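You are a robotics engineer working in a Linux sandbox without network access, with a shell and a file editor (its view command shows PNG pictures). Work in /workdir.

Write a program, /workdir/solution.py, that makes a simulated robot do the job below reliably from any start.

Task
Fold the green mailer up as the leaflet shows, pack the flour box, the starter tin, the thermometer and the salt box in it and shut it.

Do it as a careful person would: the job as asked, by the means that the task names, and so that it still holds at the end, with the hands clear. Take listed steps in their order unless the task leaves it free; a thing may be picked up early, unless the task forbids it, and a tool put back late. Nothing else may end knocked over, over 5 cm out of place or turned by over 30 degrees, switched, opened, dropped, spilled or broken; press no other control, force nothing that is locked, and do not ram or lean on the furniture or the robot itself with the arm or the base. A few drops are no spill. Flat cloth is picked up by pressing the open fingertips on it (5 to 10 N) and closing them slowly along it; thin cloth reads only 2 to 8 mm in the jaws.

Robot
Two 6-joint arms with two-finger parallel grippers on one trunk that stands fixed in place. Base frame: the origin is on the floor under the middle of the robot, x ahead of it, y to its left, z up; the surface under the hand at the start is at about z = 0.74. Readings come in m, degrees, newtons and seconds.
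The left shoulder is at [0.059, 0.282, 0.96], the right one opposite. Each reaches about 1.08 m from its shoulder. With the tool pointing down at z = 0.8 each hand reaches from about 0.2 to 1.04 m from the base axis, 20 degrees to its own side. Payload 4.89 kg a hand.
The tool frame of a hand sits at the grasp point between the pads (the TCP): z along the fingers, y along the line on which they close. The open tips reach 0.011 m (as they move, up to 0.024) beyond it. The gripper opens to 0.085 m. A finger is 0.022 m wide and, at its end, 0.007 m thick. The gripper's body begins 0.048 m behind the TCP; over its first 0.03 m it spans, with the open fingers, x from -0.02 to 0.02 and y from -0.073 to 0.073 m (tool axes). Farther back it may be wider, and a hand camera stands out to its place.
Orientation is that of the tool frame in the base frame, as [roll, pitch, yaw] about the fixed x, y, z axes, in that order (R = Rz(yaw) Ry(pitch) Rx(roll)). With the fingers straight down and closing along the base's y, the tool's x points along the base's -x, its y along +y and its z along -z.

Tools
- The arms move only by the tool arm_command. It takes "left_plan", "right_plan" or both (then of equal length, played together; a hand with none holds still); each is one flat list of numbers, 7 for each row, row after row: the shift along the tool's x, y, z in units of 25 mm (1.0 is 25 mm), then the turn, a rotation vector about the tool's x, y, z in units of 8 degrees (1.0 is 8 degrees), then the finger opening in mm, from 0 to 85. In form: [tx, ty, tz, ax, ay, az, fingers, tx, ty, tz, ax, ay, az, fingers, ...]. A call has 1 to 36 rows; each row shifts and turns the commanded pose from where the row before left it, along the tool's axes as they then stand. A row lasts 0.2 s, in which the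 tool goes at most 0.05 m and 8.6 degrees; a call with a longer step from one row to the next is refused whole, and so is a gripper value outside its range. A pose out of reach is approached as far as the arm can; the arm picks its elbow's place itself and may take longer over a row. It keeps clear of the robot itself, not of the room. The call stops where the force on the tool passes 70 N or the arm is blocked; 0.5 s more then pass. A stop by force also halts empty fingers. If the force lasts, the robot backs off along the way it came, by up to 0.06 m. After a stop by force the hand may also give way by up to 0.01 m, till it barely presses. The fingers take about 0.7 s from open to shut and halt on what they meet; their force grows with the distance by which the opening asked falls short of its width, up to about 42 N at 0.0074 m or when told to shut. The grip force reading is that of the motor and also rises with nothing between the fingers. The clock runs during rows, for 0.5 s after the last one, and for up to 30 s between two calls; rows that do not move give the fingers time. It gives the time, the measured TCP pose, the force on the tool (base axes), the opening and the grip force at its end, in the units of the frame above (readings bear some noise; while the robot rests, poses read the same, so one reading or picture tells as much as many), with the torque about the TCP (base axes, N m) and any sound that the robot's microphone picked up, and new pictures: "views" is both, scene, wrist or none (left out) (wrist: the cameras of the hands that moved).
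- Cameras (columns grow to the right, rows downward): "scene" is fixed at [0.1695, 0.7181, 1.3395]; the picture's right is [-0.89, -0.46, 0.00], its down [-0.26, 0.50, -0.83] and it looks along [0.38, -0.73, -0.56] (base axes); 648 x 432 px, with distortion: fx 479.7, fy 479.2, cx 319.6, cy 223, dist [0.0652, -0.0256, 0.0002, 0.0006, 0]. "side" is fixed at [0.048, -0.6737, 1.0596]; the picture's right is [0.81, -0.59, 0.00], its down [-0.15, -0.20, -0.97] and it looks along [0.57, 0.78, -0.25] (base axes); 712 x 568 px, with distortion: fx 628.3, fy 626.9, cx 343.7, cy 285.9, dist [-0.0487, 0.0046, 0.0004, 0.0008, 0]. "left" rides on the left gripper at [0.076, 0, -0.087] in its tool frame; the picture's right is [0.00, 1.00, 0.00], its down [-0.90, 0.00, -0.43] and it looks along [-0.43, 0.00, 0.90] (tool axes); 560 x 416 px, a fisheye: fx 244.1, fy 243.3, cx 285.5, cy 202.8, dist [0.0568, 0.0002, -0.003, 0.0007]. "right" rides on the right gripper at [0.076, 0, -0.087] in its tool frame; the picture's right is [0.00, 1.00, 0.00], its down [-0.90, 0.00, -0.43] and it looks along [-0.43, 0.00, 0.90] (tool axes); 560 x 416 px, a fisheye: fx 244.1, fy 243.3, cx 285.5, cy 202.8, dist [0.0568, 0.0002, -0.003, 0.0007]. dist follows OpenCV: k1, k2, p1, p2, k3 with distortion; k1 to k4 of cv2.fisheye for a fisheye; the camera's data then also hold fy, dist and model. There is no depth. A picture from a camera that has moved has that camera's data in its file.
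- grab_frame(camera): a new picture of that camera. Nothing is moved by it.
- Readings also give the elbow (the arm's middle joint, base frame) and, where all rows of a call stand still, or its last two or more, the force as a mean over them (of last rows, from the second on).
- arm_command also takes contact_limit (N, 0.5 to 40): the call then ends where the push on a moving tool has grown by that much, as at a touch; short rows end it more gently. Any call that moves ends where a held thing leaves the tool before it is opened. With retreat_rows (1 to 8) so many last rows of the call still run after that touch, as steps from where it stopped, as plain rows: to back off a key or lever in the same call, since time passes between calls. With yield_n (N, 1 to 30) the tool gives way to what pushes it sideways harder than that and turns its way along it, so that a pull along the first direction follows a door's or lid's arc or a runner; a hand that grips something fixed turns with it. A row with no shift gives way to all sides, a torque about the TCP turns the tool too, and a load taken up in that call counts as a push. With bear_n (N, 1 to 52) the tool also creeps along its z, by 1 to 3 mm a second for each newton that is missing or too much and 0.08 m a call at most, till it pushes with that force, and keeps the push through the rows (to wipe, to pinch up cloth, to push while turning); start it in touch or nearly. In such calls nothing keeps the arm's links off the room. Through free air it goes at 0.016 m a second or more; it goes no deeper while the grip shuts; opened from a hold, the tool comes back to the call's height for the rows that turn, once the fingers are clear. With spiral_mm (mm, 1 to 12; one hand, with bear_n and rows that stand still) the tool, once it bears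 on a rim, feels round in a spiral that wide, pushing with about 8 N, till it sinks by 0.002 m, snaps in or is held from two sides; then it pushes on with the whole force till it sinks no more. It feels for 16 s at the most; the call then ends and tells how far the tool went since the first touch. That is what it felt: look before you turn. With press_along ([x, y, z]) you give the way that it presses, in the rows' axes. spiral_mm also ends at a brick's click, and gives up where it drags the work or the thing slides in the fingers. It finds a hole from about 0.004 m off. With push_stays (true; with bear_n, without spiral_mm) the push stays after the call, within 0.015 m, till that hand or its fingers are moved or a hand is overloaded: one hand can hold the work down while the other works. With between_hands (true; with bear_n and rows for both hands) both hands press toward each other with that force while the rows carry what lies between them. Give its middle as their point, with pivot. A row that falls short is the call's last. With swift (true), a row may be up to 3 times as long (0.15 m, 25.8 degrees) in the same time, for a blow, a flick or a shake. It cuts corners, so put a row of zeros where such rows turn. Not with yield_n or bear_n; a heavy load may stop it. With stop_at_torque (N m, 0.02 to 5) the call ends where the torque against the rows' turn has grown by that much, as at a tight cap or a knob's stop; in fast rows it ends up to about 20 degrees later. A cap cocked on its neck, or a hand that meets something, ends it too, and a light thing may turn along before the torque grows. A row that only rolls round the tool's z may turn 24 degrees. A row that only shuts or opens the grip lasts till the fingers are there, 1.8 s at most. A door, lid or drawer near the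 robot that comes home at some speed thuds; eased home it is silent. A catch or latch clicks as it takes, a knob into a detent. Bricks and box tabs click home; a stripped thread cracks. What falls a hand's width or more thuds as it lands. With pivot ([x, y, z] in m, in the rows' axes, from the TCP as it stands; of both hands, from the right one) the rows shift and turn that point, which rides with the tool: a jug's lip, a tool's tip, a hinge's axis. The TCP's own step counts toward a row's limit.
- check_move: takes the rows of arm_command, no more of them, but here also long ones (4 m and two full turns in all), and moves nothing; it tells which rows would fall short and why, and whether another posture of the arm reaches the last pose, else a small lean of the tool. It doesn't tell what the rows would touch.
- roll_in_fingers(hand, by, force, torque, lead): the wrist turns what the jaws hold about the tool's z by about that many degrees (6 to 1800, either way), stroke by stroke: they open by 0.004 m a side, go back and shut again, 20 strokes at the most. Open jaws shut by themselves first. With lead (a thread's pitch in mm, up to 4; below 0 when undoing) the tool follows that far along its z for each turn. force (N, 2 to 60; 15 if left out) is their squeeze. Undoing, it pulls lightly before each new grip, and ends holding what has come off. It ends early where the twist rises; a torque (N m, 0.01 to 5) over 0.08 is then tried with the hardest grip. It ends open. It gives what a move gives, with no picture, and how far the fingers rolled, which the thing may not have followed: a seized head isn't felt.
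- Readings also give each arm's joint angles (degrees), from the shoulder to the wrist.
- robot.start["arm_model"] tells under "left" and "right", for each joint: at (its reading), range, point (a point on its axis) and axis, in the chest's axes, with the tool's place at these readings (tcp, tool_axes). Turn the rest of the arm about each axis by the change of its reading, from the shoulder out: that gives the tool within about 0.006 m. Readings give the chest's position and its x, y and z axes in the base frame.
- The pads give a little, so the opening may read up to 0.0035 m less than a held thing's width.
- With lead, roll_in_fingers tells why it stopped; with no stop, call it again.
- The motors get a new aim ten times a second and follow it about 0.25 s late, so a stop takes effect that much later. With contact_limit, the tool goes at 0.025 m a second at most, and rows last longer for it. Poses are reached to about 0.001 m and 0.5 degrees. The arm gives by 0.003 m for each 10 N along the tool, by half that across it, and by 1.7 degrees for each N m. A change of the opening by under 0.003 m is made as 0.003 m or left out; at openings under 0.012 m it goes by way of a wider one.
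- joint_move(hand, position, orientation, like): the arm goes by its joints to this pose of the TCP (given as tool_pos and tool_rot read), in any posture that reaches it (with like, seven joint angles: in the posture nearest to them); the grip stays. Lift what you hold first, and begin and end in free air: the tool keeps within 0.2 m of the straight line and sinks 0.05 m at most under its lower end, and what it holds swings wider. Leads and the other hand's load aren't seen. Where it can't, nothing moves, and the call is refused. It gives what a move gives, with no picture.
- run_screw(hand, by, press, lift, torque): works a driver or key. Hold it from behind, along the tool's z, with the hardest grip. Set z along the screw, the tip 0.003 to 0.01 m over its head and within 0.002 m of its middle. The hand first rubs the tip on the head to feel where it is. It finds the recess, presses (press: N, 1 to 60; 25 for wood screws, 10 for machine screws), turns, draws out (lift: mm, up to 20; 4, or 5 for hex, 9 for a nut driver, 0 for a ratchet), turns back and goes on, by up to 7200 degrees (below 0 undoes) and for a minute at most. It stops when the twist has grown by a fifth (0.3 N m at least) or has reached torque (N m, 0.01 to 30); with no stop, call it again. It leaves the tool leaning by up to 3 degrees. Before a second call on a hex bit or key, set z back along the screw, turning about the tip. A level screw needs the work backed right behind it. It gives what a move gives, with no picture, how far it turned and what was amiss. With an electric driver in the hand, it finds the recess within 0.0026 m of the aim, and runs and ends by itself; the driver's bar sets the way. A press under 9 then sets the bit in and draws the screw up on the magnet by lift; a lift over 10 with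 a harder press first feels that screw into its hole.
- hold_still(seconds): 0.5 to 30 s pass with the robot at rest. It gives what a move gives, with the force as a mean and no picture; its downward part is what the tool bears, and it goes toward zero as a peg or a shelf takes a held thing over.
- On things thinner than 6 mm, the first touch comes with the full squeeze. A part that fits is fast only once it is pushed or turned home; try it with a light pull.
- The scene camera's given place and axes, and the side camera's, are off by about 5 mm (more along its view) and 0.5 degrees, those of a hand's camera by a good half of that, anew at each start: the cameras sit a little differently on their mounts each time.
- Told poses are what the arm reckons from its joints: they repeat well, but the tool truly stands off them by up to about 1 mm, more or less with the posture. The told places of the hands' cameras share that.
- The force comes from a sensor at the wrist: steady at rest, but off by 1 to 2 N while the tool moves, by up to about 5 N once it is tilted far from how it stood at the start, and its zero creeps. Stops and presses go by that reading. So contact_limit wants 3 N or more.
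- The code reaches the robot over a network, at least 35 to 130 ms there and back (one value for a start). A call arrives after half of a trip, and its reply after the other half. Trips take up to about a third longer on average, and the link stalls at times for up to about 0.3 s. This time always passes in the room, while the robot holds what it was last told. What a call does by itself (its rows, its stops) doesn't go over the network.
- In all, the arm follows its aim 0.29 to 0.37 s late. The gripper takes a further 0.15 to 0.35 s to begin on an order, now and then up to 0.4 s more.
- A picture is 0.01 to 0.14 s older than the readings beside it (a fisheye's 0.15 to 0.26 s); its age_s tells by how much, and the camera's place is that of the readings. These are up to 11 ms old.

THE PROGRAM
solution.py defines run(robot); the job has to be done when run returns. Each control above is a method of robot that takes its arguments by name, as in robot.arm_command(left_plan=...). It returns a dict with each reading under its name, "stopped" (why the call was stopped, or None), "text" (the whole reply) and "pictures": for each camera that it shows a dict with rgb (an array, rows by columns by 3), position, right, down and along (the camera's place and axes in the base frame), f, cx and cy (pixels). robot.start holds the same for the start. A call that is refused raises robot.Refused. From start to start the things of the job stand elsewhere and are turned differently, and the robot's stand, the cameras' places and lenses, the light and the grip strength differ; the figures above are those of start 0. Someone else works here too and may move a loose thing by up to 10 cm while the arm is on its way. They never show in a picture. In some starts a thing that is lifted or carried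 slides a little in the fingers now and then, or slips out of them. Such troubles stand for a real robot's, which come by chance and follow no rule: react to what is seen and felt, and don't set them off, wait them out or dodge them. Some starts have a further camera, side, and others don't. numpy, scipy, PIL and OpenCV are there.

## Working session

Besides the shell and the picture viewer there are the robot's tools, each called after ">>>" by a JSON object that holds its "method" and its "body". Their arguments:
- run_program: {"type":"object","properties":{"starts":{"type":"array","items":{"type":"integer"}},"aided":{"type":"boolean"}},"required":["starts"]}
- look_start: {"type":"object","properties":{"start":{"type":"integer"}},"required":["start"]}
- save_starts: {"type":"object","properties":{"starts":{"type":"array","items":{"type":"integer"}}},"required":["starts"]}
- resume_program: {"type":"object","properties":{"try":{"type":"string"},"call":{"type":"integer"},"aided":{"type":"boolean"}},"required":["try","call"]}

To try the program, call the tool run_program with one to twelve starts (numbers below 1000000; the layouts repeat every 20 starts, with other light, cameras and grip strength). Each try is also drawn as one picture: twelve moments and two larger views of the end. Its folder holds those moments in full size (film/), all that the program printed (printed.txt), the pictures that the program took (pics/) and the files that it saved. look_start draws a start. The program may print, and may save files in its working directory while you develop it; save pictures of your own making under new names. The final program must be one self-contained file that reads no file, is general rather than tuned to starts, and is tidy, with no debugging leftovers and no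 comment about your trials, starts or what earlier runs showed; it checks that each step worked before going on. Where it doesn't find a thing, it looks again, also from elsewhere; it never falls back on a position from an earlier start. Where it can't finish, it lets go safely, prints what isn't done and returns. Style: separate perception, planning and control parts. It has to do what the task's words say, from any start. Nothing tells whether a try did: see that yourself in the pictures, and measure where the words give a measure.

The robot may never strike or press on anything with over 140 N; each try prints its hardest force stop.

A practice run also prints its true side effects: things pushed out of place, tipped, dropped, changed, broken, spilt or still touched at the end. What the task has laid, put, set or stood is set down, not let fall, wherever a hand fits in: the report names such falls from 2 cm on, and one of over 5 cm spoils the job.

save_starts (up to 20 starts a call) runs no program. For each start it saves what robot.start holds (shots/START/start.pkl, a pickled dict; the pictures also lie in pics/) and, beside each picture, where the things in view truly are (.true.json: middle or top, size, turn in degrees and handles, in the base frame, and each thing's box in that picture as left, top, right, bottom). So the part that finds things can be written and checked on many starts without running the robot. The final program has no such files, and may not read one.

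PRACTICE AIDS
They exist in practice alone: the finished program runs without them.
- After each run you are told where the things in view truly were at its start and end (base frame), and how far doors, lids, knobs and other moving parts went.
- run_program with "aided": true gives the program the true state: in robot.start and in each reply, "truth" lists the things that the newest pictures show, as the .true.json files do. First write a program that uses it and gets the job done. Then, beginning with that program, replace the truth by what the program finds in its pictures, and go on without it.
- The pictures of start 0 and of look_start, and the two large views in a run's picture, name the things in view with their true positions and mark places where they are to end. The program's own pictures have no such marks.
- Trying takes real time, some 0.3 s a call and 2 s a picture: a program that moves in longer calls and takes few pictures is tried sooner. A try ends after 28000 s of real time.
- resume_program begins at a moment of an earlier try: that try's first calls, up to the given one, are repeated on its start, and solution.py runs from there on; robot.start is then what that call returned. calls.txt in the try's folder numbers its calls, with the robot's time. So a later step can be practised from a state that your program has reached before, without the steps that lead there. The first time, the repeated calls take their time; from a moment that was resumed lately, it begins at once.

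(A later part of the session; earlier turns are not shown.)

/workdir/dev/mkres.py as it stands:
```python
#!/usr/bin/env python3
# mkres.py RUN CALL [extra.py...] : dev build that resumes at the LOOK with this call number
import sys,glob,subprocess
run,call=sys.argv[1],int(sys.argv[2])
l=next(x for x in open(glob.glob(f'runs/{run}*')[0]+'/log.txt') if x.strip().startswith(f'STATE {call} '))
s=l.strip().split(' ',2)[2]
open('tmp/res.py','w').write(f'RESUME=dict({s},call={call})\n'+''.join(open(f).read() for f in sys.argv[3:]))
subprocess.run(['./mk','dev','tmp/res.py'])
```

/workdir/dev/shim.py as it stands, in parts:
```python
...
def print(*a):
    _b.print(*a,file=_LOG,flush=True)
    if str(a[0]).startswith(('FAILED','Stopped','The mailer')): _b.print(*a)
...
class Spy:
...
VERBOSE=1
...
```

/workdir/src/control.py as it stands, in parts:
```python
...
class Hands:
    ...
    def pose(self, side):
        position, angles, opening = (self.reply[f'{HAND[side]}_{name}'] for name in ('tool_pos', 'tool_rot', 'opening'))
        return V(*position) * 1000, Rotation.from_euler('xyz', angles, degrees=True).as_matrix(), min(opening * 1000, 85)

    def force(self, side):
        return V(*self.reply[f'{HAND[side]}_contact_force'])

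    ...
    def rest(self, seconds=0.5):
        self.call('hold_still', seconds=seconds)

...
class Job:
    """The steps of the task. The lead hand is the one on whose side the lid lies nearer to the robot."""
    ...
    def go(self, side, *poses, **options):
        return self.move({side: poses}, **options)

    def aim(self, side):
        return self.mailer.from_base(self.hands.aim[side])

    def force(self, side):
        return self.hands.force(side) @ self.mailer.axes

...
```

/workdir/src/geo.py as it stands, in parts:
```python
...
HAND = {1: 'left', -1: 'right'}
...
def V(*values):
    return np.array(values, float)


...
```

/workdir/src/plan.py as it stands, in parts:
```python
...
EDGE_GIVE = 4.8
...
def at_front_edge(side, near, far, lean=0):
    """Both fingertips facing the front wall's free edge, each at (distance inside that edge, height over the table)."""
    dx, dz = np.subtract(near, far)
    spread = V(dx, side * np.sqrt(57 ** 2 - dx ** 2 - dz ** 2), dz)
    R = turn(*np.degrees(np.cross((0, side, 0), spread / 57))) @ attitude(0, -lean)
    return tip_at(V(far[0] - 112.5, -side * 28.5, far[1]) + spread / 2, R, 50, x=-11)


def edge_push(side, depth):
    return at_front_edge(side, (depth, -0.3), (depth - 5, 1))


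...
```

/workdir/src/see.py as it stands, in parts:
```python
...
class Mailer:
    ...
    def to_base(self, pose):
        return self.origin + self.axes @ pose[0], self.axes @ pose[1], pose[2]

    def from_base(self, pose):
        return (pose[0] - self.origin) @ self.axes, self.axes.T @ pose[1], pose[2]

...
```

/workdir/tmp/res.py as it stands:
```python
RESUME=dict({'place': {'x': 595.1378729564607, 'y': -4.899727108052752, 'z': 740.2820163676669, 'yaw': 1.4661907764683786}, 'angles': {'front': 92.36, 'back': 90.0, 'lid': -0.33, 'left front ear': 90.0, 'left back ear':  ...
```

```bash
cd /workdir && cat > tmp/ex1.py <<'EOF'

def run(robot):
    spy=Spy(robot); job=Job(spy); h=job.hands; spy.n=35
    for s in HAND: h.aim[s]=h.pose(s)
    side=1
    start = at_front_edge(side, (-7, 0), (-12, 1.3))
    h.aim[side]=job.mailer.to_base(start); h.bearing=-1
    def show(tag):
        r=h.reply; print('NOTE',tag,'holder',job.mailer.from_base(h.pose(-1))[0],job.force(-1),V(*r['right_ft_torque']).round(2).tolist(),r['right_opening'],r['right_gripper_force'],'| pusher',job.mailer.from_base(h.pose(1))[0],job.force(1))
    show('start')
    try:
        job.go(side, edge_push(side, EDGE_GIVE), step=2); show('push')
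        for d in np.arange(5.5,9.1,.7):
            job.go(side, edge_push(side, d), step=2); show(f'push {d:.1f}')
    except Failed as e:
        print('NOTE',h.reply['text'])
    h.rest(); show('after')
EOF
python3 dev/mkres.py 068_start316 27 tmp/ex1.py
```

```text
(no output)
```

>>> {"method": "resume_program", "body": {"try": "068_start316", "call": 35}}

```text
start 316: the program ran to its end; ended at 56 s after 2 calls; force stops 1, the hardest at 70 N; side effects: starter kit is still touched; picture: runs/070_start316/film.png
truly, at the start (base frame, m): green mailer middle [0.692, -0.007, 0.741], turned -121.0 degrees; flour box middle [0.653, 0.217, 0.748], turned -10.0 degrees; green mailer inside top [0.696, -0.009, 0.743], turned -121.0 degrees; starter tin middle [0.57, 0.33, 0.749], turned 137.0 degrees; thermometer middle [0.606, -0.296, 0.748], turned 50.0 degrees; salt box middle [0.783, -0.337, 0.748], turned -45.0 degrees; green mailer right inner wall middle [0.597, -0.167, 0.741], turned to 0.0 degrees (shut 90.0, open 0.0); green mailer right wall top middle [0.614, -0.14, 0.741], turned to 0.0 degrees (shut 90.0, open 0.0); green mailer right back ear middle [0.705, -0.146, 0.741], turned to 0.0 degrees (shut 90.0, open 0.0); green mailer right outer wall middle [0.63, -0.112, 0.741], turned to -0.0 degrees (shut 90.0, open 0.0); letter s block middle [0.587, -0.52, 0.753], turned -82.0 degrees; green mailer right lid wing middle [0.782, -0.179, 0.741], turned to 0.0 degrees (shut 90.0, open 0.0); letter h block middle [0.652, -0.525, 0.753], turned -87.0 degrees; post cap middle [0.567, 0.404, 0.746], turned -90.0 degrees; letter o block middle [0.722, -0.515, 0.753], turned -170.0 degrees; green mailer right front ear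 middle [0.564, -0.063, 0.741], turned to -0.0 degrees (shut 90.0, open 0.0)
truly, at the end (base frame, m): green mailer middle [0.695, -0.008, 0.741], turned -121.0 degrees; flour box middle [0.653, 0.217, 0.748], turned -10.0 degrees; green mailer inside top [0.698, -0.01, 0.743], turned -121.0 degrees; starter tin middle [0.57, 0.33, 0.749], turned 137.0 degrees; thermometer middle [0.606, -0.296, 0.748], turned 50.0 degrees; salt box middle [0.783, -0.337, 0.748], turned -45.0 degrees; green mailer front wall middle [0.624, 0.035, 0.741], turned to -0.0 degrees (shut 90.0, open 0.0); green mailer back wall middle [0.766, -0.05, 0.742], turned to 0.0 degrees (shut 90.0, open 0.0); green mailer left front ear middle [0.683, 0.132, 0.742], turned to 0.1 degrees (shut 90.0, open 0.0); green mailer left outer wall middle [0.758, 0.097, 0.742], turned to 0.1 degrees (shut 90.0, open 0.0); green mailer right front ear middle [0.566, -0.063, 0.742], turned to 0.0 degrees (shut 90.0, open 0.0); green mailer right outer wall middle [0.631, -0.112, 0.742], turned to 0.8 degrees (shut 90.0, open 0.0); green mailer left back ear middle [0.823, 0.048, 0.742], turned to 0.2 degrees (shut 90.0, open 0.0); green mailer right back ear middle [0.706, -0.147, 0.742], turned to 0.0 degrees (shut 90.0, open 0.0); green mailer left wall top middle [0.775, 0.125, 0.742], turned to -0.0 degrees (shut 90.0, open 0.0); green mailer right wall top middle [0.615, -0.14, 0.742], turned to -0.0 degrees (shut 90.0, open 0.0)
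truly, parts that move: green mailer right inner wall turns from 90 (shut) to 0 (open) degrees: 0 at the start, 0 to 0 on the way, -0 at the end; green mailer right wall top turns from 90 (shut) to 0 (open) degrees: 0 at the start, 0 to 0 on the way, -0 at the end; green mailer right back ear turns from 90 (shut) to 0 (open) degrees: 0 at the start, 0 to 0 on the way, 0 at the end; green mailer right outer wall turns from 90 (shut) to 0 (open) degrees: -0 at the start, -0 to 0.8 on the way, 0.8 at the end; green mailer right lid wing turns from 90 (shut) to 0 (open) degrees: 0 at the start, 0 to 0 on the way, 0 at the end; green mailer right front ear turns from 90 (shut) to 0 (open) degrees: -0 at the start, -0 to -0 on the way, 0 at the end; green mailer left inner wall turns from 90 (shut) to 0 (open) degrees: 0 at the start, 0 to 0 on the way, -0 at the end; green mailer left wall top turns from 90 (shut) to 0 (open) degrees: 0 at the start, 0 to 0 on the way, -0 at the end
```

```bash
cd /workdir && cat runs/070_start316/log.txt | cut -c1-900
```

```text
NOTE start holder [ 5.3  1.6 16.3] [-7.2 -7.5 33.5] [-0.06, -0.05, -0.07] 0.0857 1.0 | pusher [-132.6    1.9   22.2] [-0.3  0.1  0.3]
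   [36]  stopped in row 6 (right hand): the force on the tool passed its limit 
     [36] l [-123.5    2.5   21.5] F[1.2 0.2 0.2] g50.3
NOTE time_s: 54.4
left_tool_pos: [0.5879, 0.0588, 0.7614]
left_tool_rot: [-178.9, -0.6, 144.9]
left_contact_force: [1.1, -0.4, 0.2]
left_ft_torque: [0.05, 0.07, 0.01]
left_opening: 0.0503
left_gripper_force: 0.1
left_joint angles: [21.9, 38.3, 0.0, 99.2, 136.6, 89.1, -13.1]
left_elbow: [0.302, 0.315, 1.2941]
right_tool_pos: [0.6999, -0.0088, 0.7568]
right_tool_rot: [-179.7, -21.5, 149.0]
right_contact_force: [-0.7, -1.6, 0.5]
right_ft_torque: [0.19, -0.14, -0.09]
right_opening: 0.0857
right_gripper_force: 0.3
right_joint angles: [17.5, 56.3, 0.0, 62.4, 103.8, 74.3, 46.4]
right_elbow: [0.3949, -0.307, 1.196]
left joints allow a turn about the tool's z of: [160.0, -180.0]
chest position: [-0.0001, -0.0002, 0.9601]
chest axes: [[1.0, -0.0001, 0.0002], [0.0001, 1.0, 0.0001], [-0.0002, -0.0001, 1.0]]
stops so far: 1, the hardest at 70 N
stopped in row 6 (right hand): the force on the tool passed its limit at 70 N (the readings are from after the stop); the commanded pose is now the measured one
NOTE after holder [ 7.2  1.5 16.9] [-0.  -1.7  0.7] [0.13, -0.1, -0.07] 0.0857 0.0 | pusher [-123.7    2.7   21.5] [1.  0.3 0.4]
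```

```bash
cd /workdir && cat > tmp/ex1.py <<'EOF'

def run(robot):
    global VERBOSE; VERBOSE=0
    spy=Spy(robot); job=Job(spy); h=job.hands; spy.n=35
    for s in HAND: h.aim[s]=h.pose(s)
    side=1
    start = at_front_edge(side, (-7, 0), (-12, 1.3))
    h.aim[side]=job.mailer.to_base(start); h.bearing=-1
    def show(tag):
        r=h.reply; print('NOTE',tag,r['time_s'],'holder',job.mailer.from_base(h.pose(-1))[0],job.force(-1),V(*r['right_ft_torque']).round(2).tolist(),r['right_opening'],r['right_gripper_force'],'| pusher',job.mailer.from_base(h.pose(1))[0],job.force(1))
    show('start')
    try:
        for d in (-2,0,1,2,3,3.6,4.2,4.8,5.4,6,6.6,7.2,7.8,8.4):
            job.go(side, edge_push(side, d), step=2); show(f'push {d:.1f}')
    except Failed as e:
        print('NOTE',e)
    h.rest(); show('after')
EOF
python3 dev/mkres.py 068_start316 27 tmp/ex1.py
```

```text
(no output)
```

>>> {"method": "resume_program", "body": {"try": "068_start316", "call": 35}}

```text
start 316: the program ran to its end; ended at 67 s after 15 calls; force stops 0; side effects: starter kit is still touched; starter kit front is still touched; picture: runs/071_start316/film.png
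truly, at the start (base frame, m): green mailer middle [0.692, -0.007, 0.741], turned -121.0 degrees; flour box middle [0.653, 0.217, 0.748], turned -10.0 degrees; green mailer inside top [0.696, -0.009, 0.743], turned -121.0 degrees; starter tin middle [0.57, 0.33, 0.749], turned 137.0 degrees; thermometer middle [0.606, -0.296, 0.748], turned 50.0 degrees; salt box middle [0.783, -0.337, 0.748], turned -45.0 degrees; green mailer right inner wall middle [0.597, -0.167, 0.741], turned to 0.0 degrees (shut 90.0, open 0.0); green mailer right wall top middle [0.614, -0.14, 0.741], turned to 0.0 degrees (shut 90.0, open 0.0); green mailer right back ear middle [0.705, -0.146, 0.741], turned to 0.0 degrees (shut 90.0, open 0.0); green mailer right outer wall middle [0.63, -0.112, 0.741], turned to -0.0 degrees (shut 90.0, open 0.0); letter s block middle [0.587, -0.52, 0.753], turned -82.0 degrees; green mailer right lid wing middle [0.782, -0.179, 0.741], turned to 0.0 degrees (shut 90.0, open 0.0); letter h block middle [0.652, -0.525, 0.753], turned -87.0 degrees; post cap middle [0.567, 0.404, 0.746], turned -90.0 degrees; letter o block middle [0.722, -0.515, 0.753], turned -170.0 degrees; green mailer right front ear middle [0.564, -0.063, 0.741], turned to -0.0 degrees (shut 90.0, open 0.0)
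truly, at the end (base frame, m): green mailer middle [0.695, -0.008, 0.741], turned -121.0 degrees; flour box middle [0.653, 0.217, 0.748], turned -10.0 degrees; green mailer inside top [0.699, -0.01, 0.743], turned -121.0 degrees; starter tin middle [0.57, 0.33, 0.749], turned 137.0 degrees; thermometer middle [0.606, -0.296, 0.748], turned 50.0 degrees; salt box middle [0.783, -0.337, 0.748], turned -45.0 degrees; green mailer front wall middle [0.624, 0.035, 0.741], turned to 0.0 degrees (shut 90.0, open 0.0); green mailer back wall middle [0.767, -0.05, 0.741], turned to 0.0 degrees (shut 90.0, open 0.0); green mailer left front ear middle [0.684, 0.132, 0.741], turned to 0.0 degrees (shut 90.0, open 0.0); green mailer left outer wall middle [0.759, 0.097, 0.741], turned to 0.0 degrees (shut 90.0, open 0.0); green mailer right front ear middle [0.567, -0.063, 0.741], turned to 0.0 degrees (shut 90.0, open 0.0); green mailer right outer wall middle [0.632, -0.112, 0.741], turned to 0.0 degrees (shut 90.0, open 0.0); green mailer left back ear middle [0.824, 0.048, 0.742], turned to 0.0 degrees (shut 90.0, open 0.0); green mailer right back ear middle [0.707, -0.147, 0.742], turned to 0.0 degrees (shut 90.0, open 0.0); green mailer left wall top middle [0.775, 0.125, 0.742], turned to -0.0 degrees (shut 90.0, open 0.0); green mailer right wall top middle [0.615, -0.14, 0.742], turned to -0.0 degrees (shut 90.0, open 0.0)
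truly, parts that move: green mailer right inner wall turns from 90 (shut) to 0 (open) degrees: 0 at the start, 0 to 0 on the way, 0 at the end; green mailer right wall top turns from 90 (shut) to 0 (open) degrees: 0 at the start, 0 to 0 on the way, -0 at the end; green mailer right back ear turns from 90 (shut) to 0 (open) degrees: 0 at the start, 0 to 0 on the way, 0 at the end; green mailer right outer wall turns from 90 (shut) to 0 (open) degrees: -0 at the start, -0 to -0 on the way, 0 at the end; green mailer right lid wing turns from 90 (shut) to 0 (open) degrees: 0 at the start, 0 to 0 on the way, 0 at the end; green mailer right front ear turns from 90 (shut) to 0 (open) degrees: -0 at the start, -0 to -0 on the way, 0 at the end; green mailer front wall turns from 90 (shut) to 0 (open) degrees: 0 at the start, 0 to 0 on the way, 0 at the end; green mailer back wall turns from 90 (shut) to 0 (open) degrees: 0 at the start, 0 to 0 on the way, 0 at the end
```

```bash
cd /workdir && cat runs/071_start316/log.txt | cut -c1-300
```

```text
NOTE start 52.4 holder [ 5.3  1.6 16.3] [-7.2 -7.5 33.5] [-0.06, -0.05, -0.07] 0.0857 1.0 | pusher [-132.6    1.9   22.2] [-0.3  0.1  0.3]
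NOTE push -2.0 53.7 holder [ 5.4  1.7 16.3] [-6.7 -7.3 33.4] [-0.03, -0.02, -0.09] 0.0857 0.7 | pusher [-127.7    1.8   21.7] [-0.4  0.   0. ]
NOTE push 0.0 54.7 holder [ 5.4  1.7 16.3] [-6.5 -6.9 32.9] [-0.05, 0.02, -0.05] 0.0857 0.7 | pusher [-125.7    1.5   22.3] [-1.6  0.3  0.1]
NOTE push 1.0 55.6 holder [ 5.4  1.7 16.3] [-6.5 -7.  33.2] [-0.07, -0.03, -0.06] 0.0857 0.7 | pusher [-125.5    1.5   22.3] [-2.8  0.1  1.1]
NOTE push 2.0 56.5 holder [ 5.4  1.7 16.3] [-6.1 -6.4 32.9] [-0.09, -0.01, -0.06] 0.0857 0.8 | pusher [-125.2    1.7   22. ] [-6.8 -0.9  1.9]
NOTE push 3.0 57.4 holder [ 5.7  1.9 16.3] [-5.1 -6.1 32.7] [-0.09, -0.02, -0.1] 0.0857 0.5 | pusher [-124.8    1.8   21.9] [-8.8  0.5  2.2]
NOTE push 3.6 58.4 holder [ 6.1  1.9 16.3] [-4.7 -5.9 32.4] [-0.08, -0.02, -0.14] 0.0857 0.8 | pusher [-124.5    2.1   21.8] [-9.7  0.2  2.6]
NOTE push 4.2 59.3 holder [ 6.2  1.9 16.3] [-4.3 -5.7 32.4] [-0.09, -0.03, -0.18] 0.0857 1.7 | pusher [-124.4    2.2   21.8] [-10.    0.4   2.5]
NOTE push 4.8 60.2 holder [ 6.5  2.  16.3] [-3.7 -5.1 32. ] [-0.12, -0.07, -0.19] 0.0857 0.4 | pusher [-123.7    2.    22. ] [-11.7   1.5   2.9]
NOTE push 5.4 61.1 holder [ 6.7  2.1 16.3] [-3.  -5.  31.8] [-0.12, -0.03, -0.19] 0.0857 0.8 | pusher [-123.4    2.1   22. ] [-11.6   1.4   3.3]
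NOTE push 6.0 62.0 holder [ 7.1  2.2 16.2] [-2.9 -6.1 34.3] [-0.11, -0.07, -0.25] 0.0857 1.2 | pusher [-123.     2.4   22. ] [-12.4   1.    2.9]
NOTE push 6.6 63.0 holder [ 7.2  2.2 16.2] [-2.7 -5.9 33.9] [-0.11, -0.05, -0.25] 0.0857 1.1 | pusher [-122.9    2.3   22. ] [-12.4   1.5   2.9]
NOTE push 7.2 63.9 holder [ 7.6  2.  16.1] [-1.2 -5.7 33.5] [-0.09, -0.12, -0.31] 0.0857 1.2 | pusher [-122.1    2.7   22.2] [-15.5   1.    4.1]
NOTE push 7.8 64.8 holder [ 7.7  2.1 16.1] [-0.6 -4.8 33.5] [-0.15, -0.04, -0.3] 0.0857 0.9 | pusher [-122.     2.7   22.2] [-15.4   0.9   3.6]
NOTE push 8.4 65.7 holder [ 8.   2.2 16.1] [ 0.3 -4.6 33.1] [-0.14, -0.04, -0.32] 0.0857 1.3 | pusher [-121.7    2.7   21.9] [-16.3   0.9   3.4]
NOTE after 66.8 holder [ 8.1  2.1 16.1] [ 0.3 -4.7 33.2] [-0.15, -0.08, -0.34] 0.0857 1.4 | pusher [-121.6    2.6   21.9] [-16.    1.2   3.9]
```

```bash
cd /workdir && grep -rhoE "(hardest at|limit at) [0-9.]+ N" runs --include=*.txt | sort | uniq -c; grep -rlE "(hardest at|limit at) [0-9.]+ N" runs --include=*.txt | head -30
```

```text
     11 hardest at 70 N
      8 limit at 70 N
runs/014_start8/printed.txt
runs/070_start316/log.txt
runs/068_start316/log.txt
runs/068_start316/printed.txt
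runs/007_start13/printed.txt
runs/067_start215/log.txt
runs/067_start215/printed.txt
runs/018_start8/printed.txt
```

```bash
cd /workdir && ./mk dev && cp -r src old/src_072
```

```text
(no output)
```

>>> {"method": "run_program", "body": {"starts": [406,412,414,417,400,401,402,403,404,405]}}

```text
start 406: the program ran to its end; ended at 873 s after 430 calls; force stops 0; side effects: none; picture: runs/072_start406/film.png
truly, at the start (base frame, m): green mailer middle [0.443, 0.016, 0.741], turned -86.0 degrees; flour box middle [0.625, 0.364, 0.748], turned -142.0 degrees; green mailer inside top [0.447, 0.016, 0.743], turned -86.0 degrees; starter tin middle [0.515, 0.294, 0.749], turned 5.0 degrees; thermometer middle [0.668, -0.25, 0.748], turned -13.0 degrees; salt box middle [0.661, -0.152, 0.748], turned -171.0 degrees; green mailer right back ear middle [0.533, -0.092, 0.741], turned to 0.0 degrees (shut 90.0, open 0.0); green mailer right wall top middle [0.455, -0.139, 0.741], turned to 0.0 degrees (shut 90.0, open 0.0); green mailer right inner wall middle [0.457, -0.171, 0.741], turned to 0.0 degrees (shut 90.0, open 0.0); green mailer right outer wall middle [0.453, -0.107, 0.741], turned to -0.0 degrees (shut 90.0, open 0.0); green mailer right lid wing middle [0.616, -0.075, 0.741], turned to 0.0 degrees (shut 90.0, open 0.0); green mailer back wall middle [0.526, 0.022, 0.741], turned to -0.0 degrees (shut 90.0, open 0.0); green mailer right front ear middle [0.37, -0.104, 0.741], turned to -0.0 degrees (shut 90.0, open 0.0); green mailer lid middle [0.607, 0.028, 0.741], turned to -0.0 degrees (shut 90.0, open 0.0); green mailer tuck flap middle [0.685, 0.034, 0.741], turned to -0.0 degrees (shut 90.0, open 0.0); green mailer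 left lid wing middle [0.6, 0.131, 0.741], turned to 0.0 degrees (shut 90.0, open 0.0)
truly, at the end (base frame, m): green mailer middle [0.592, -0.006, 0.741], turned -90.0 degrees; flour box middle [0.592, 0.03, 0.751], turned 180.0 degrees; green mailer inside top [0.596, -0.006, 0.743], turned -90.0 degrees; starter tin middle [0.593, 0.034, 0.769], turned -2.0 degrees; thermometer middle [0.594, -0.036, 0.751], turned 0.0 degrees; salt box middle [0.592, -0.037, 0.768], turned -180.0 degrees; green mailer right wall top middle [0.592, -0.096, 0.799], turned to 92.3 degrees (shut 90.0, open 0.0); green mailer left wall top middle [0.593, 0.085, 0.799], turned to 92.0 degrees (shut 90.0, open 0.0); green mailer right outer wall middle [0.592, -0.099, 0.771], turned to 89.5 degrees (shut 90.0, open 0.0); green mailer left outer wall middle [0.593, 0.088, 0.771], turned to 89.5 degrees (shut 90.0, open 0.0); green mailer right lid wing middle [0.594, -0.086, 0.777], turned to 95.7 degrees (shut 90.0, open 0.0); green mailer right back ear middle [0.622, -0.096, 0.769], turned to 89.5 degrees (shut 90.0, open 0.0); green mailer left lid wing middle [0.594, 0.075, 0.777], turned to 94.1 degrees (shut 90.0, open 0.0); green mailer left back ear middle [0.623, 0.084, 0.769], turned to 89.5 degrees (shut 90.0, open 0.0); green mailer right inner wall middle [0.592, -0.092, 0.771], turned to 86.9 degrees (shut 90.0, open 0.0); green mailer left inner wall middle [0.593, 0.081, 0.771], turned to 87.3 degrees (shut 90.0, open 0.0)
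truly, parts that move: green mailer right back ear turns from 90 (shut) to 0 (open) degrees: 0 at the start, -74.6 to 152.4 on the way, 89.5 at the end; green mailer right wall top turns from 90 (shut) to 0 (open) degrees: 0 at the start, -0.9 to 99.2 on the way, 92.3 at the end; green mailer right inner wall turns from 90 (shut) to 0 (open) degrees: 0 at the start, 0 to 108.3 on the way, 86.9 at the end; green mailer right outer wall turns from 90 (shut) to 0 (open) degrees: -0 at the start, -0 to 90.2 on the way, 89.5 at the end; green mailer right lid wing turns from 90 (shut) to 0 (open) degrees: 0 at the start, 0 to 161.6 on the way, 95.7 at the end; green mailer back wall turns from 90 (shut) to 0 (open) degrees: -0 at the start, -0 to 161.2 on the way, 90.2 at the end; green mailer right front ear turns from 90 (shut) to 0 (open) degrees: -0 at the start, -71.9 to 148.4 on the way, 89.5 at the end; green mailer lid turns from 90 (shut) to 0 (open) degrees: -0 at the start, -4.3 to 91.5 on the way, 91.5 at the end
FAILED [318] pack: the salt box stands too close to the mailer
The mailer is folded, packed and shut.

start 412: the program ran to its end; ended at 867 s after 425 calls; force stops 0; side effects: none; picture: runs/072_start412/film.png
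truly, at the start (base frame, m): green mailer middle [0.458, 0.007, 0.741], turned -94.0 degrees; flour box middle [0.681, 0.211, 0.748], turned -172.0 degrees; green mailer inside top [0.462, 0.007, 0.743], turned -94.0 degrees; starter tin middle [0.499, 0.291, 0.749], turned 22.0 degrees; thermometer middle [0.448, -0.337, 0.748], turned -156.0 degrees; salt box middle [0.708, -0.146, 0.748], turned -160.0 degrees; letter o block middle [0.572, -0.465, 0.753], turned -170.0 degrees; warmer lid middle [0.687, 0.48, 0.755], turned -90.0 degrees; green mailer right lid wing middle [0.615, -0.108, 0.741], turned to 0.0 degrees (shut 90.0, open 0.0); green mailer left inner wall middle [0.472, 0.193, 0.741], turned to 0.0 degrees (shut 90.0, open 0.0); top frame middle [0.542, 0.535, 0.744], turned -90.0 degrees; green mailer right back ear middle [0.531, -0.112, 0.741], turned to 0.0 degrees (shut 90.0, open 0.0); rye starter jar middle [0.687, 0.59, 0.778], turned -90.0 degrees; letter h block middle [0.502, -0.475, 0.753], turned -87.0 degrees; green mailer left lid wing middle [0.63, 0.098, 0.741], turned to 0.0 degrees (shut 90.0, open 0.0); green mailer left back ear middle [0.548, 0.114, 0.741], turned to 0.0 degrees (shut 90.0, open 0.0)
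truly, at the end (base frame, m): green mailer middle [0.561, 0.052, 0.741], turned -89.0 degrees; flour box middle [0.564, 0.084, 0.751], turned -179.0 degrees; green mailer inside top [0.565, 0.053, 0.743], turned -89.0 degrees; starter tin middle [0.561, 0.088, 0.769], turned 24.0 degrees; thermometer middle [0.561, 0.02, 0.751], turned -178.0 degrees; salt box middle [0.56, 0.018, 0.768], turned -179.0 degrees; green mailer left wall top middle [0.559, 0.143, 0.799], turned to 93.1 degrees (shut 90.0, open 0.0); green mailer right wall top middle [0.562, -0.038, 0.8], turned to 86.4 degrees (shut 90.0, open 0.0); green mailer left outer wall middle [0.559, 0.146, 0.771], turned to 89.5 degrees (shut 90.0, open 0.0); green mailer right outer wall middle [0.562, -0.041, 0.771], turned to 89.5 degrees (shut 90.0, open 0.0); green mailer left back ear middle [0.59, 0.143, 0.769], turned to 89.5 degrees (shut 90.0, open 0.0); green mailer left lid wing middle [0.561, 0.132, 0.777], turned to 97.8 degrees (shut 90.0, open 0.0); green mailer right back ear middle [0.592, -0.037, 0.769], turned to 89.5 degrees (shut 90.0, open 0.0); green mailer right lid wing middle [0.564, -0.028, 0.777], turned to 95.0 degrees (shut 90.0, open 0.0); green mailer left inner wall middle [0.559, 0.139, 0.771], turned to 86.2 degrees (shut 90.0, open 0.0); green mailer right inner wall middle [0.562, -0.034, 0.771], turned to 92.8 degrees (shut 90.0, open 0.0)
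truly, parts that move: green mailer right lid wing turns from 90 (shut) to 0 (open) degrees: 0 at the start, 0 to 158.7 on the way, 95 at the end; green mailer left inner wall turns from 90 (shut) to 0 (open) degrees: 0 at the start, 0 to 109.6 on the way, 86.2 at the end; green mailer right back ear turns from 90 (shut) to 0 (open) degrees: 0 at the start, -74.7 to 147.2 on the way, 89.5 at the end; green mailer left lid wing turns from 90 (shut) to 0 (open) degrees: 0 at the start, 0 to 163.1 on the way, 97.8 at the end; green mailer left back ear turns from 90 (shut) to 0 (open) degrees: 0 at the start, -74.7 to 153.3 on the way, 89.5 at the end; green mailer right inner wall turns from 90 (shut) to 0 (open) degrees: 0 at the start, 0 to 107.5 on the way, 92.8 at the end; green mailer left wall top turns from 90 (shut) to 0 (open) degrees: 0 at the start, -0.9 to 99.3 on the way, 93.1 at the end; green mailer right wall top turns from 90 (shut) to 0 (open) degrees: 0 at the start, 0 to 98.1 on the way, 86.4 at the end
FAILED [230] pack: the flour box stands too close to the mailer
FAILED [324] pack: the salt box stands too close to the mailer
The mailer is folded, packed and shut.

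start 414: the program ran to its end; ended at 830 s after 404 calls; force stops 0; side effects: none; picture: runs/072_start414/film.png
truly, at the start (base frame, m): green mailer middle [0.577, 0.071, 0.741], turned -100.0 degrees; flour box middle [0.543, 0.403, 0.748], turned -5.0 degrees; green mailer inside top [0.581, 0.071, 0.743], turned -100.0 degrees; starter tin middle [0.758, 0.244, 0.749], turned -105.0 degrees; thermometer middle [0.555, -0.292, 0.748], turned -66.0 degrees; salt box middle [0.713, -0.162, 0.748], turned -177.0 degrees; green mailer right inner wall middle [0.545, -0.112, 0.741], turned to 0.0 degrees (shut 90.0, open 0.0); green mailer right wall top middle [0.55, -0.081, 0.741], turned to 0.0 degrees (shut 90.0, open 0.0); green mailer left inner wall middle [0.61, 0.255, 0.741], turned to 0.0 degrees (shut 90.0, open 0.0); green mailer right outer wall middle [0.556, -0.049, 0.741], turned to -0.0 degrees (shut 90.0, open 0.0); green mailer right back ear middle [0.638, -0.055, 0.741], turned to 0.0 degrees (shut 90.0, open 0.0); green mailer left wall top middle [0.604, 0.224, 0.741], turned to 0.0 degrees (shut 90.0, open 0.0); green mailer left outer wall middle [0.599, 0.192, 0.741], turned to -0.0 degrees (shut 90.0, open 0.0); post cap middle [0.517, 0.504, 0.746], turned -90.0 degrees; green mailer right front ear middle [0.477, -0.026, 0.741], turned to -0.0 degrees (shut 90.0, open 0.0); letter s block middle [0.537, -0.42, 0.753], turned -82.0 degrees
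truly, at the end (base frame, m): green mailer middle [0.584, 0.037, 0.741], turned -89.0 degrees; flour box middle [0.584, 0.07, 0.751], turned 3.0 degrees; green mailer inside top [0.588, 0.037, 0.743], turned -89.0 degrees; starter tin middle [0.583, 0.074, 0.769], turned -106.0 degrees; thermometer middle [0.584, 0.004, 0.751], turned -88.0 degrees; salt box middle [0.583, 0.004, 0.768], turned -179.0 degrees; green mailer right wall top middle [0.586, -0.054, 0.8], turned to 90.1 degrees (shut 90.0, open 0.0); green mailer left wall top middle [0.582, 0.127, 0.799], turned to 92.7 degrees (shut 90.0, open 0.0); green mailer right outer wall middle [0.586, -0.057, 0.771], turned to 89.5 degrees (shut 90.0, open 0.0); green mailer left outer wall middle [0.582, 0.13, 0.771], turned to 89.5 degrees (shut 90.0, open 0.0); green mailer right lid wing middle [0.588, -0.043, 0.777], turned to 94.9 degrees (shut 90.0, open 0.0); green mailer right back ear middle [0.617, -0.053, 0.769], turned to 89.5 degrees (shut 90.0, open 0.0); green mailer left back ear middle [0.612, 0.128, 0.769], turned to 89.5 degrees (shut 90.0, open 0.0); green mailer left lid wing middle [0.584, 0.116, 0.777], turned to 97.9 degrees (shut 90.0, open 0.0); green mailer right inner wall middle [0.586, -0.05, 0.771], turned to 89.2 degrees (shut 90.0, open 0.0); green mailer left inner wall middle [0.582, 0.123, 0.771], turned to 86.6 degrees (shut 90.0, open 0.0)
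truly, parts that move: green mailer right inner wall turns from 90 (shut) to 0 (open) degrees: 0 at the start, 0 to 110.5 on the way, 89.2 at the end; green mailer right wall top turns from 90 (shut) to 0 (open) degrees: 0 at the start, 0 to 98.1 on the way, 90.1 at the end; green mailer left inner wall turns from 90 (shut) to 0 (open) degrees: 0 at the start, 0 to 109.7 on the way, 86.6 at the end; green mailer right outer wall turns from 90 (shut) to 0 (open) degrees: -0 at the start, -0 to 90 on the way, 89.5 at the end; green mailer right back ear turns from 90 (shut) to 0 (open) degrees: 0 at the start, -73 to 148.2 on the way, 89.5 at the end; green mailer left wall top turns from 90 (shut) to 0 (open) degrees: 0 at the start, -0.9 to 99.3 on the way, 92.7 at the end; green mailer left outer wall turns from 90 (shut) to 0 (open) degrees: -0 at the start, -0 to 90.3 on the way, 89.5 at the end; green mailer right front ear turns from 90 (shut) to 0 (open) degrees: -0 at the start, -67.1 to 148.7 on the way, 89.5 at the end
FAILED [306] pack: the salt box stands too close to the mailer
The mailer is folded, packed and shut.

start 417: the program ran to its end; ended at 797 s after 391 calls; force stops 0; side effects: none; picture: runs/072_start417/film.png
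truly, at the start (base frame, m): green mailer middle [0.584, -0.083, 0.741], turned -56.0 degrees; flour box middle [0.76, 0.234, 0.748], turned 91.0 degrees; green mailer inside top [0.588, -0.081, 0.743], turned -56.0 degrees; starter tin middle [0.545, 0.413, 0.749], turned -149.0 degrees; thermometer middle [0.519, -0.391, 0.748], turned 59.0 degrees; salt box middle [0.799, -0.161, 0.748], turned -126.0 degrees; green mailer right front ear middle [0.58, -0.223, 0.741], turned to -0.0 degrees (shut 90.0, open 0.0); green mailer right outer wall middle [0.653, -0.185, 0.741], turned to -0.0 degrees (shut 90.0, open 0.0); green mailer right wall top middle [0.671, -0.212, 0.741], turned to 0.0 degrees (shut 90.0, open 0.0); green mailer right inner wall middle [0.689, -0.238, 0.741], turned to 0.0 degrees (shut 90.0, open 0.0); green mailer front wall middle [0.516, -0.13, 0.741], turned to 0.0 degrees (shut 90.0, open 0.0); green mailer right back ear middle [0.716, -0.132, 0.741], turned to 0.0 degrees (shut 90.0, open 0.0); green mailer back wall middle [0.653, -0.037, 0.741], turned to -0.0 degrees (shut 90.0, open 0.0); green mailer right lid wing middle [0.779, -0.077, 0.741], turned to 0.0 degrees (shut 90.0, open 0.0); green mailer left front ear middle [0.453, -0.035, 0.741], turned to -0.0 degrees (shut 90.0, open 0.0); green mailer left outer wall middle [0.516, 0.018, 0.741], turned to -0.0 degrees (shut 90.0, open 0.0)
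truly, at the end (base frame, m): green mailer middle [0.6, -0.003, 0.741], turned -90.0 degrees; flour box middle [0.602, 0.034, 0.751], turned 179.0 degrees; green mailer inside top [0.604, -0.003, 0.743], turned -90.0 degrees; starter tin middle [0.6, 0.038, 0.769], turned -90.0 degrees; thermometer middle [0.601, -0.033, 0.751], turned 90.0 degrees; salt box middle [0.603, -0.034, 0.768], turned 180.0 degrees; green mailer left wall top middle [0.601, 0.088, 0.8], turned to 88.5 degrees (shut 90.0, open 0.0); green mailer right wall top middle [0.6, -0.093, 0.799], turned to 92.4 degrees (shut 90.0, open 0.0); green mailer right outer wall middle [0.6, -0.096, 0.771], turned to 89.5 degrees (shut 90.0, open 0.0); green mailer left outer wall middle [0.601, 0.091, 0.771], turned to 89.5 degrees (shut 90.0, open 0.0); green mailer right back ear middle [0.63, -0.093, 0.769], turned to 89.5 degrees (shut 90.0, open 0.0); green mailer left back ear middle [0.631, 0.087, 0.769], turned to 89.5 degrees (shut 90.0, open 0.0); green mailer left lid wing middle [0.602, 0.078, 0.776], turned to 94.6 degrees (shut 90.0, open 0.0); green mailer right lid wing middle [0.601, -0.082, 0.776], turned to 95.9 degrees (shut 90.0, open 0.0); green mailer left inner wall middle [0.601, 0.084, 0.771], turned to 90.8 degrees (shut 90.0, open 0.0); green mailer right inner wall middle [0.6, -0.089, 0.771], turned to 86.9 degrees (shut 90.0, open 0.0)
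truly, parts that move: green mailer right front ear turns from 90 (shut) to 0 (open) degrees: -0 at the start, -68.3 to 147.1 on the way, 89.5 at the end; green mailer right outer wall turns from 90 (shut) to 0 (open) degrees: -0 at the start, -0 to 90.4 on the way, 89.5 at the end; green mailer right wall top turns from 90 (shut) to 0 (open) degrees: 0 at the start, -0.8 to 99.3 on the way, 92.4 at the end; green mailer right inner wall turns from 90 (shut) to 0 (open) degrees: 0 at the start, 0 to 109.4 on the way, 86.9 at the end; green mailer front wall turns from 90 (shut) to 0 (open) degrees: 0 at the start, 0 to 159.5 on the way, 89.6 at the end; green mailer right back ear turns from 90 (shut) to 0 (open) degrees: 0 at the start, -74.5 to 154 on the way, 89.5 at the end; green mailer back wall turns from 90 (shut) to 0 (open) degrees: -0 at the start, -0 to 161.2 on the way, 90.6 at the end; green mailer right lid wing turns from 90 (shut) to 0 (open) degrees: 0 at the start, 0 to 162 on the way, 95.9 at the end
The mailer is folded, packed and shut.

start 400: the program ran to its end; ended at 787 s after 382 calls; force stops 0; side effects: none; picture: runs/072_start400/film.png
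truly, at the start (base frame, m): green mailer middle [0.557, -0.039, 0.741], turned -112.0 degrees; flour box middle [0.522, 0.224, 0.748], turned 48.0 degrees; green mailer inside top [0.561, -0.041, 0.743], turned -112.0 degrees; starter tin middle [0.542, 0.39, 0.749], turned -5.0 degrees; thermometer middle [0.464, -0.306, 0.748], turned 125.0 degrees; salt box middle [0.575, -0.299, 0.748], turned -159.0 degrees; letter o block middle [0.572, -0.465, 0.753], turned -170.0 degrees; green mailer right inner wall middle [0.487, -0.212, 0.741], turned to 0.0 degrees (shut 90.0, open 0.0); letter h block middle [0.502, -0.475, 0.753], turned -87.0 degrees; green mailer right back ear middle [0.59, -0.175, 0.741], turned to 0.0 degrees (shut 90.0, open 0.0); green mailer right wall top middle [0.499, -0.183, 0.741], turned to 0.0 degrees (shut 90.0, open 0.0); green mailer left inner wall middle [0.628, 0.133, 0.741], turned to 0.0 degrees (shut 90.0, open 0.0); green mailer right lid wing middle [0.671, -0.198, 0.741], turned to 0.0 degrees (shut 90.0, open 0.0); warmer lid middle [0.687, 0.48, 0.755], turned -90.0 degrees; letter s block middle [0.437, -0.47, 0.753], turned -82.0 degrees; green mailer right outer wall middle [0.511, -0.153, 0.741], turned to -0.0 degrees (shut 90.0, open 0.0)
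truly, at the end (base frame, m): green mailer middle [0.597, 0.001, 0.741], turned -95.0 degrees; flour box middle [0.6, 0.037, 0.751], turned -5.0 degrees; green mailer inside top [0.601, 0.001, 0.743], turned -95.0 degrees; starter tin middle [0.601, 0.041, 0.769], turned -5.0 degrees; thermometer middle [0.598, -0.03, 0.751], turned 85.0 degrees; salt box middle [0.597, -0.03, 0.768], turned 175.0 degrees; green mailer right wall top middle [0.589, -0.089, 0.799], turned to 92.2 degrees (shut 90.0, open 0.0); green mailer left wall top middle [0.605, 0.091, 0.799], turned to 90.7 degrees (shut 90.0, open 0.0); green mailer right outer wall middle [0.589, -0.092, 0.771], turned to 89.5 degrees (shut 90.0, open 0.0); green mailer left outer wall middle [0.606, 0.094, 0.771], turned to 89.5 degrees (shut 90.0, open 0.0); green mailer right lid wing middle [0.592, -0.079, 0.777], turned to 95.1 degrees (shut 90.0, open 0.0); green mailer right back ear middle [0.619, -0.091, 0.769], turned to 89.5 degrees (shut 90.0, open 0.0); green mailer left lid wing middle [0.606, 0.081, 0.777], turned to 94.4 degrees (shut 90.0, open 0.0); green mailer left back ear middle [0.635, 0.088, 0.769], turned to 89.5 degrees (shut 90.0, open 0.0); green mailer right inner wall middle [0.59, -0.085, 0.771], turned to 87.1 degrees (shut 90.0, open 0.0); green mailer left inner wall middle [0.605, 0.087, 0.771], turned to 88.6 degrees (shut 90.0, open 0.0)
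truly, parts that move: green mailer right inner wall turns from 90 (shut) to 0 (open) degrees: 0 at the start, 0 to 109.2 on the way, 87.1 at the end; green mailer right back ear turns from 90 (shut) to 0 (open) degrees: 0 at the start, -75.3 to 149.4 on the way, 89.5 at the end; green mailer right wall top turns from 90 (shut) to 0 (open) degrees: 0 at the start, 0 to 99.3 on the way, 92.2 at the end; green mailer left inner wall turns from 90 (shut) to 0 (open) degrees: 0 at the start, 0 to 109.5 on the way, 88.6 at the end; green mailer right lid wing turns from 90 (shut) to 0 (open) degrees: 0 at the start, 0 to 160.8 on the way, 95.1 at the end; green mailer right outer wall turns from 90 (shut) to 0 (open) degrees: -0 at the start, -0 to 90.3 on the way, 89.5 at the end; green mailer left wall top turns from 90 (shut) to 0 (open) degrees: 0 at the start, -0.8 to 98.1 on the way, 90.7 at the end; green mailer left front ear turns from 90 (shut) to 0 (open) degrees: -0 at the start, -68.6 to 145.9 on the way, 89.5 at the end
The mailer is folded, packed and shut.

start 401: the program ran to its end; ended at 734 s after 450 calls; force stops 0; side effects: none; picture: runs/072_start401/film.png
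truly, at the start (base frame, m): green mailer middle [0.541, -0.031, 0.741], turned -55.0 degrees; flour box middle [0.617, 0.242, 0.748], turned 71.0 degrees; green mailer inside top [0.544, -0.029, 0.743], turned -55.0 degrees; starter tin middle [0.411, 0.227, 0.749], turned 147.0 degrees; thermometer middle [0.613, -0.281, 0.748], turned -43.0 degrees; salt box middle [0.431, -0.244, 0.748], turned 23.0 degrees; green mailer left back ear middle [0.542, 0.109, 0.741], turned to 0.0 degrees (shut 90.0, open 0.0); green mailer left lid wing middle [0.617, 0.148, 0.741], turned to 0.0 degrees (shut 90.0, open 0.0); green mailer left inner wall middle [0.434, 0.122, 0.741], turned to 0.0 degrees (shut 90.0, open 0.0); green mailer left wall top middle [0.452, 0.096, 0.741], turned to 0.0 degrees (shut 90.0, open 0.0); green mailer left outer wall middle [0.47, 0.069, 0.741], turned to -0.0 degrees (shut 90.0, open 0.0); green mailer right inner wall middle [0.648, -0.184, 0.741], turned to 0.0 degrees (shut 90.0, open 0.0); green mailer right wall top middle [0.629, -0.158, 0.741], turned to 0.0 degrees (shut 90.0, open 0.0); green mailer right front ear middle [0.539, -0.171, 0.741], turned to -0.0 degrees (shut 90.0, open 0.0); green mailer right outer wall middle [0.611, -0.132, 0.741], turned to -0.0 degrees (shut 90.0, open 0.0); letter o block middle [0.572, -0.415, 0.753], turned -170.0 degrees
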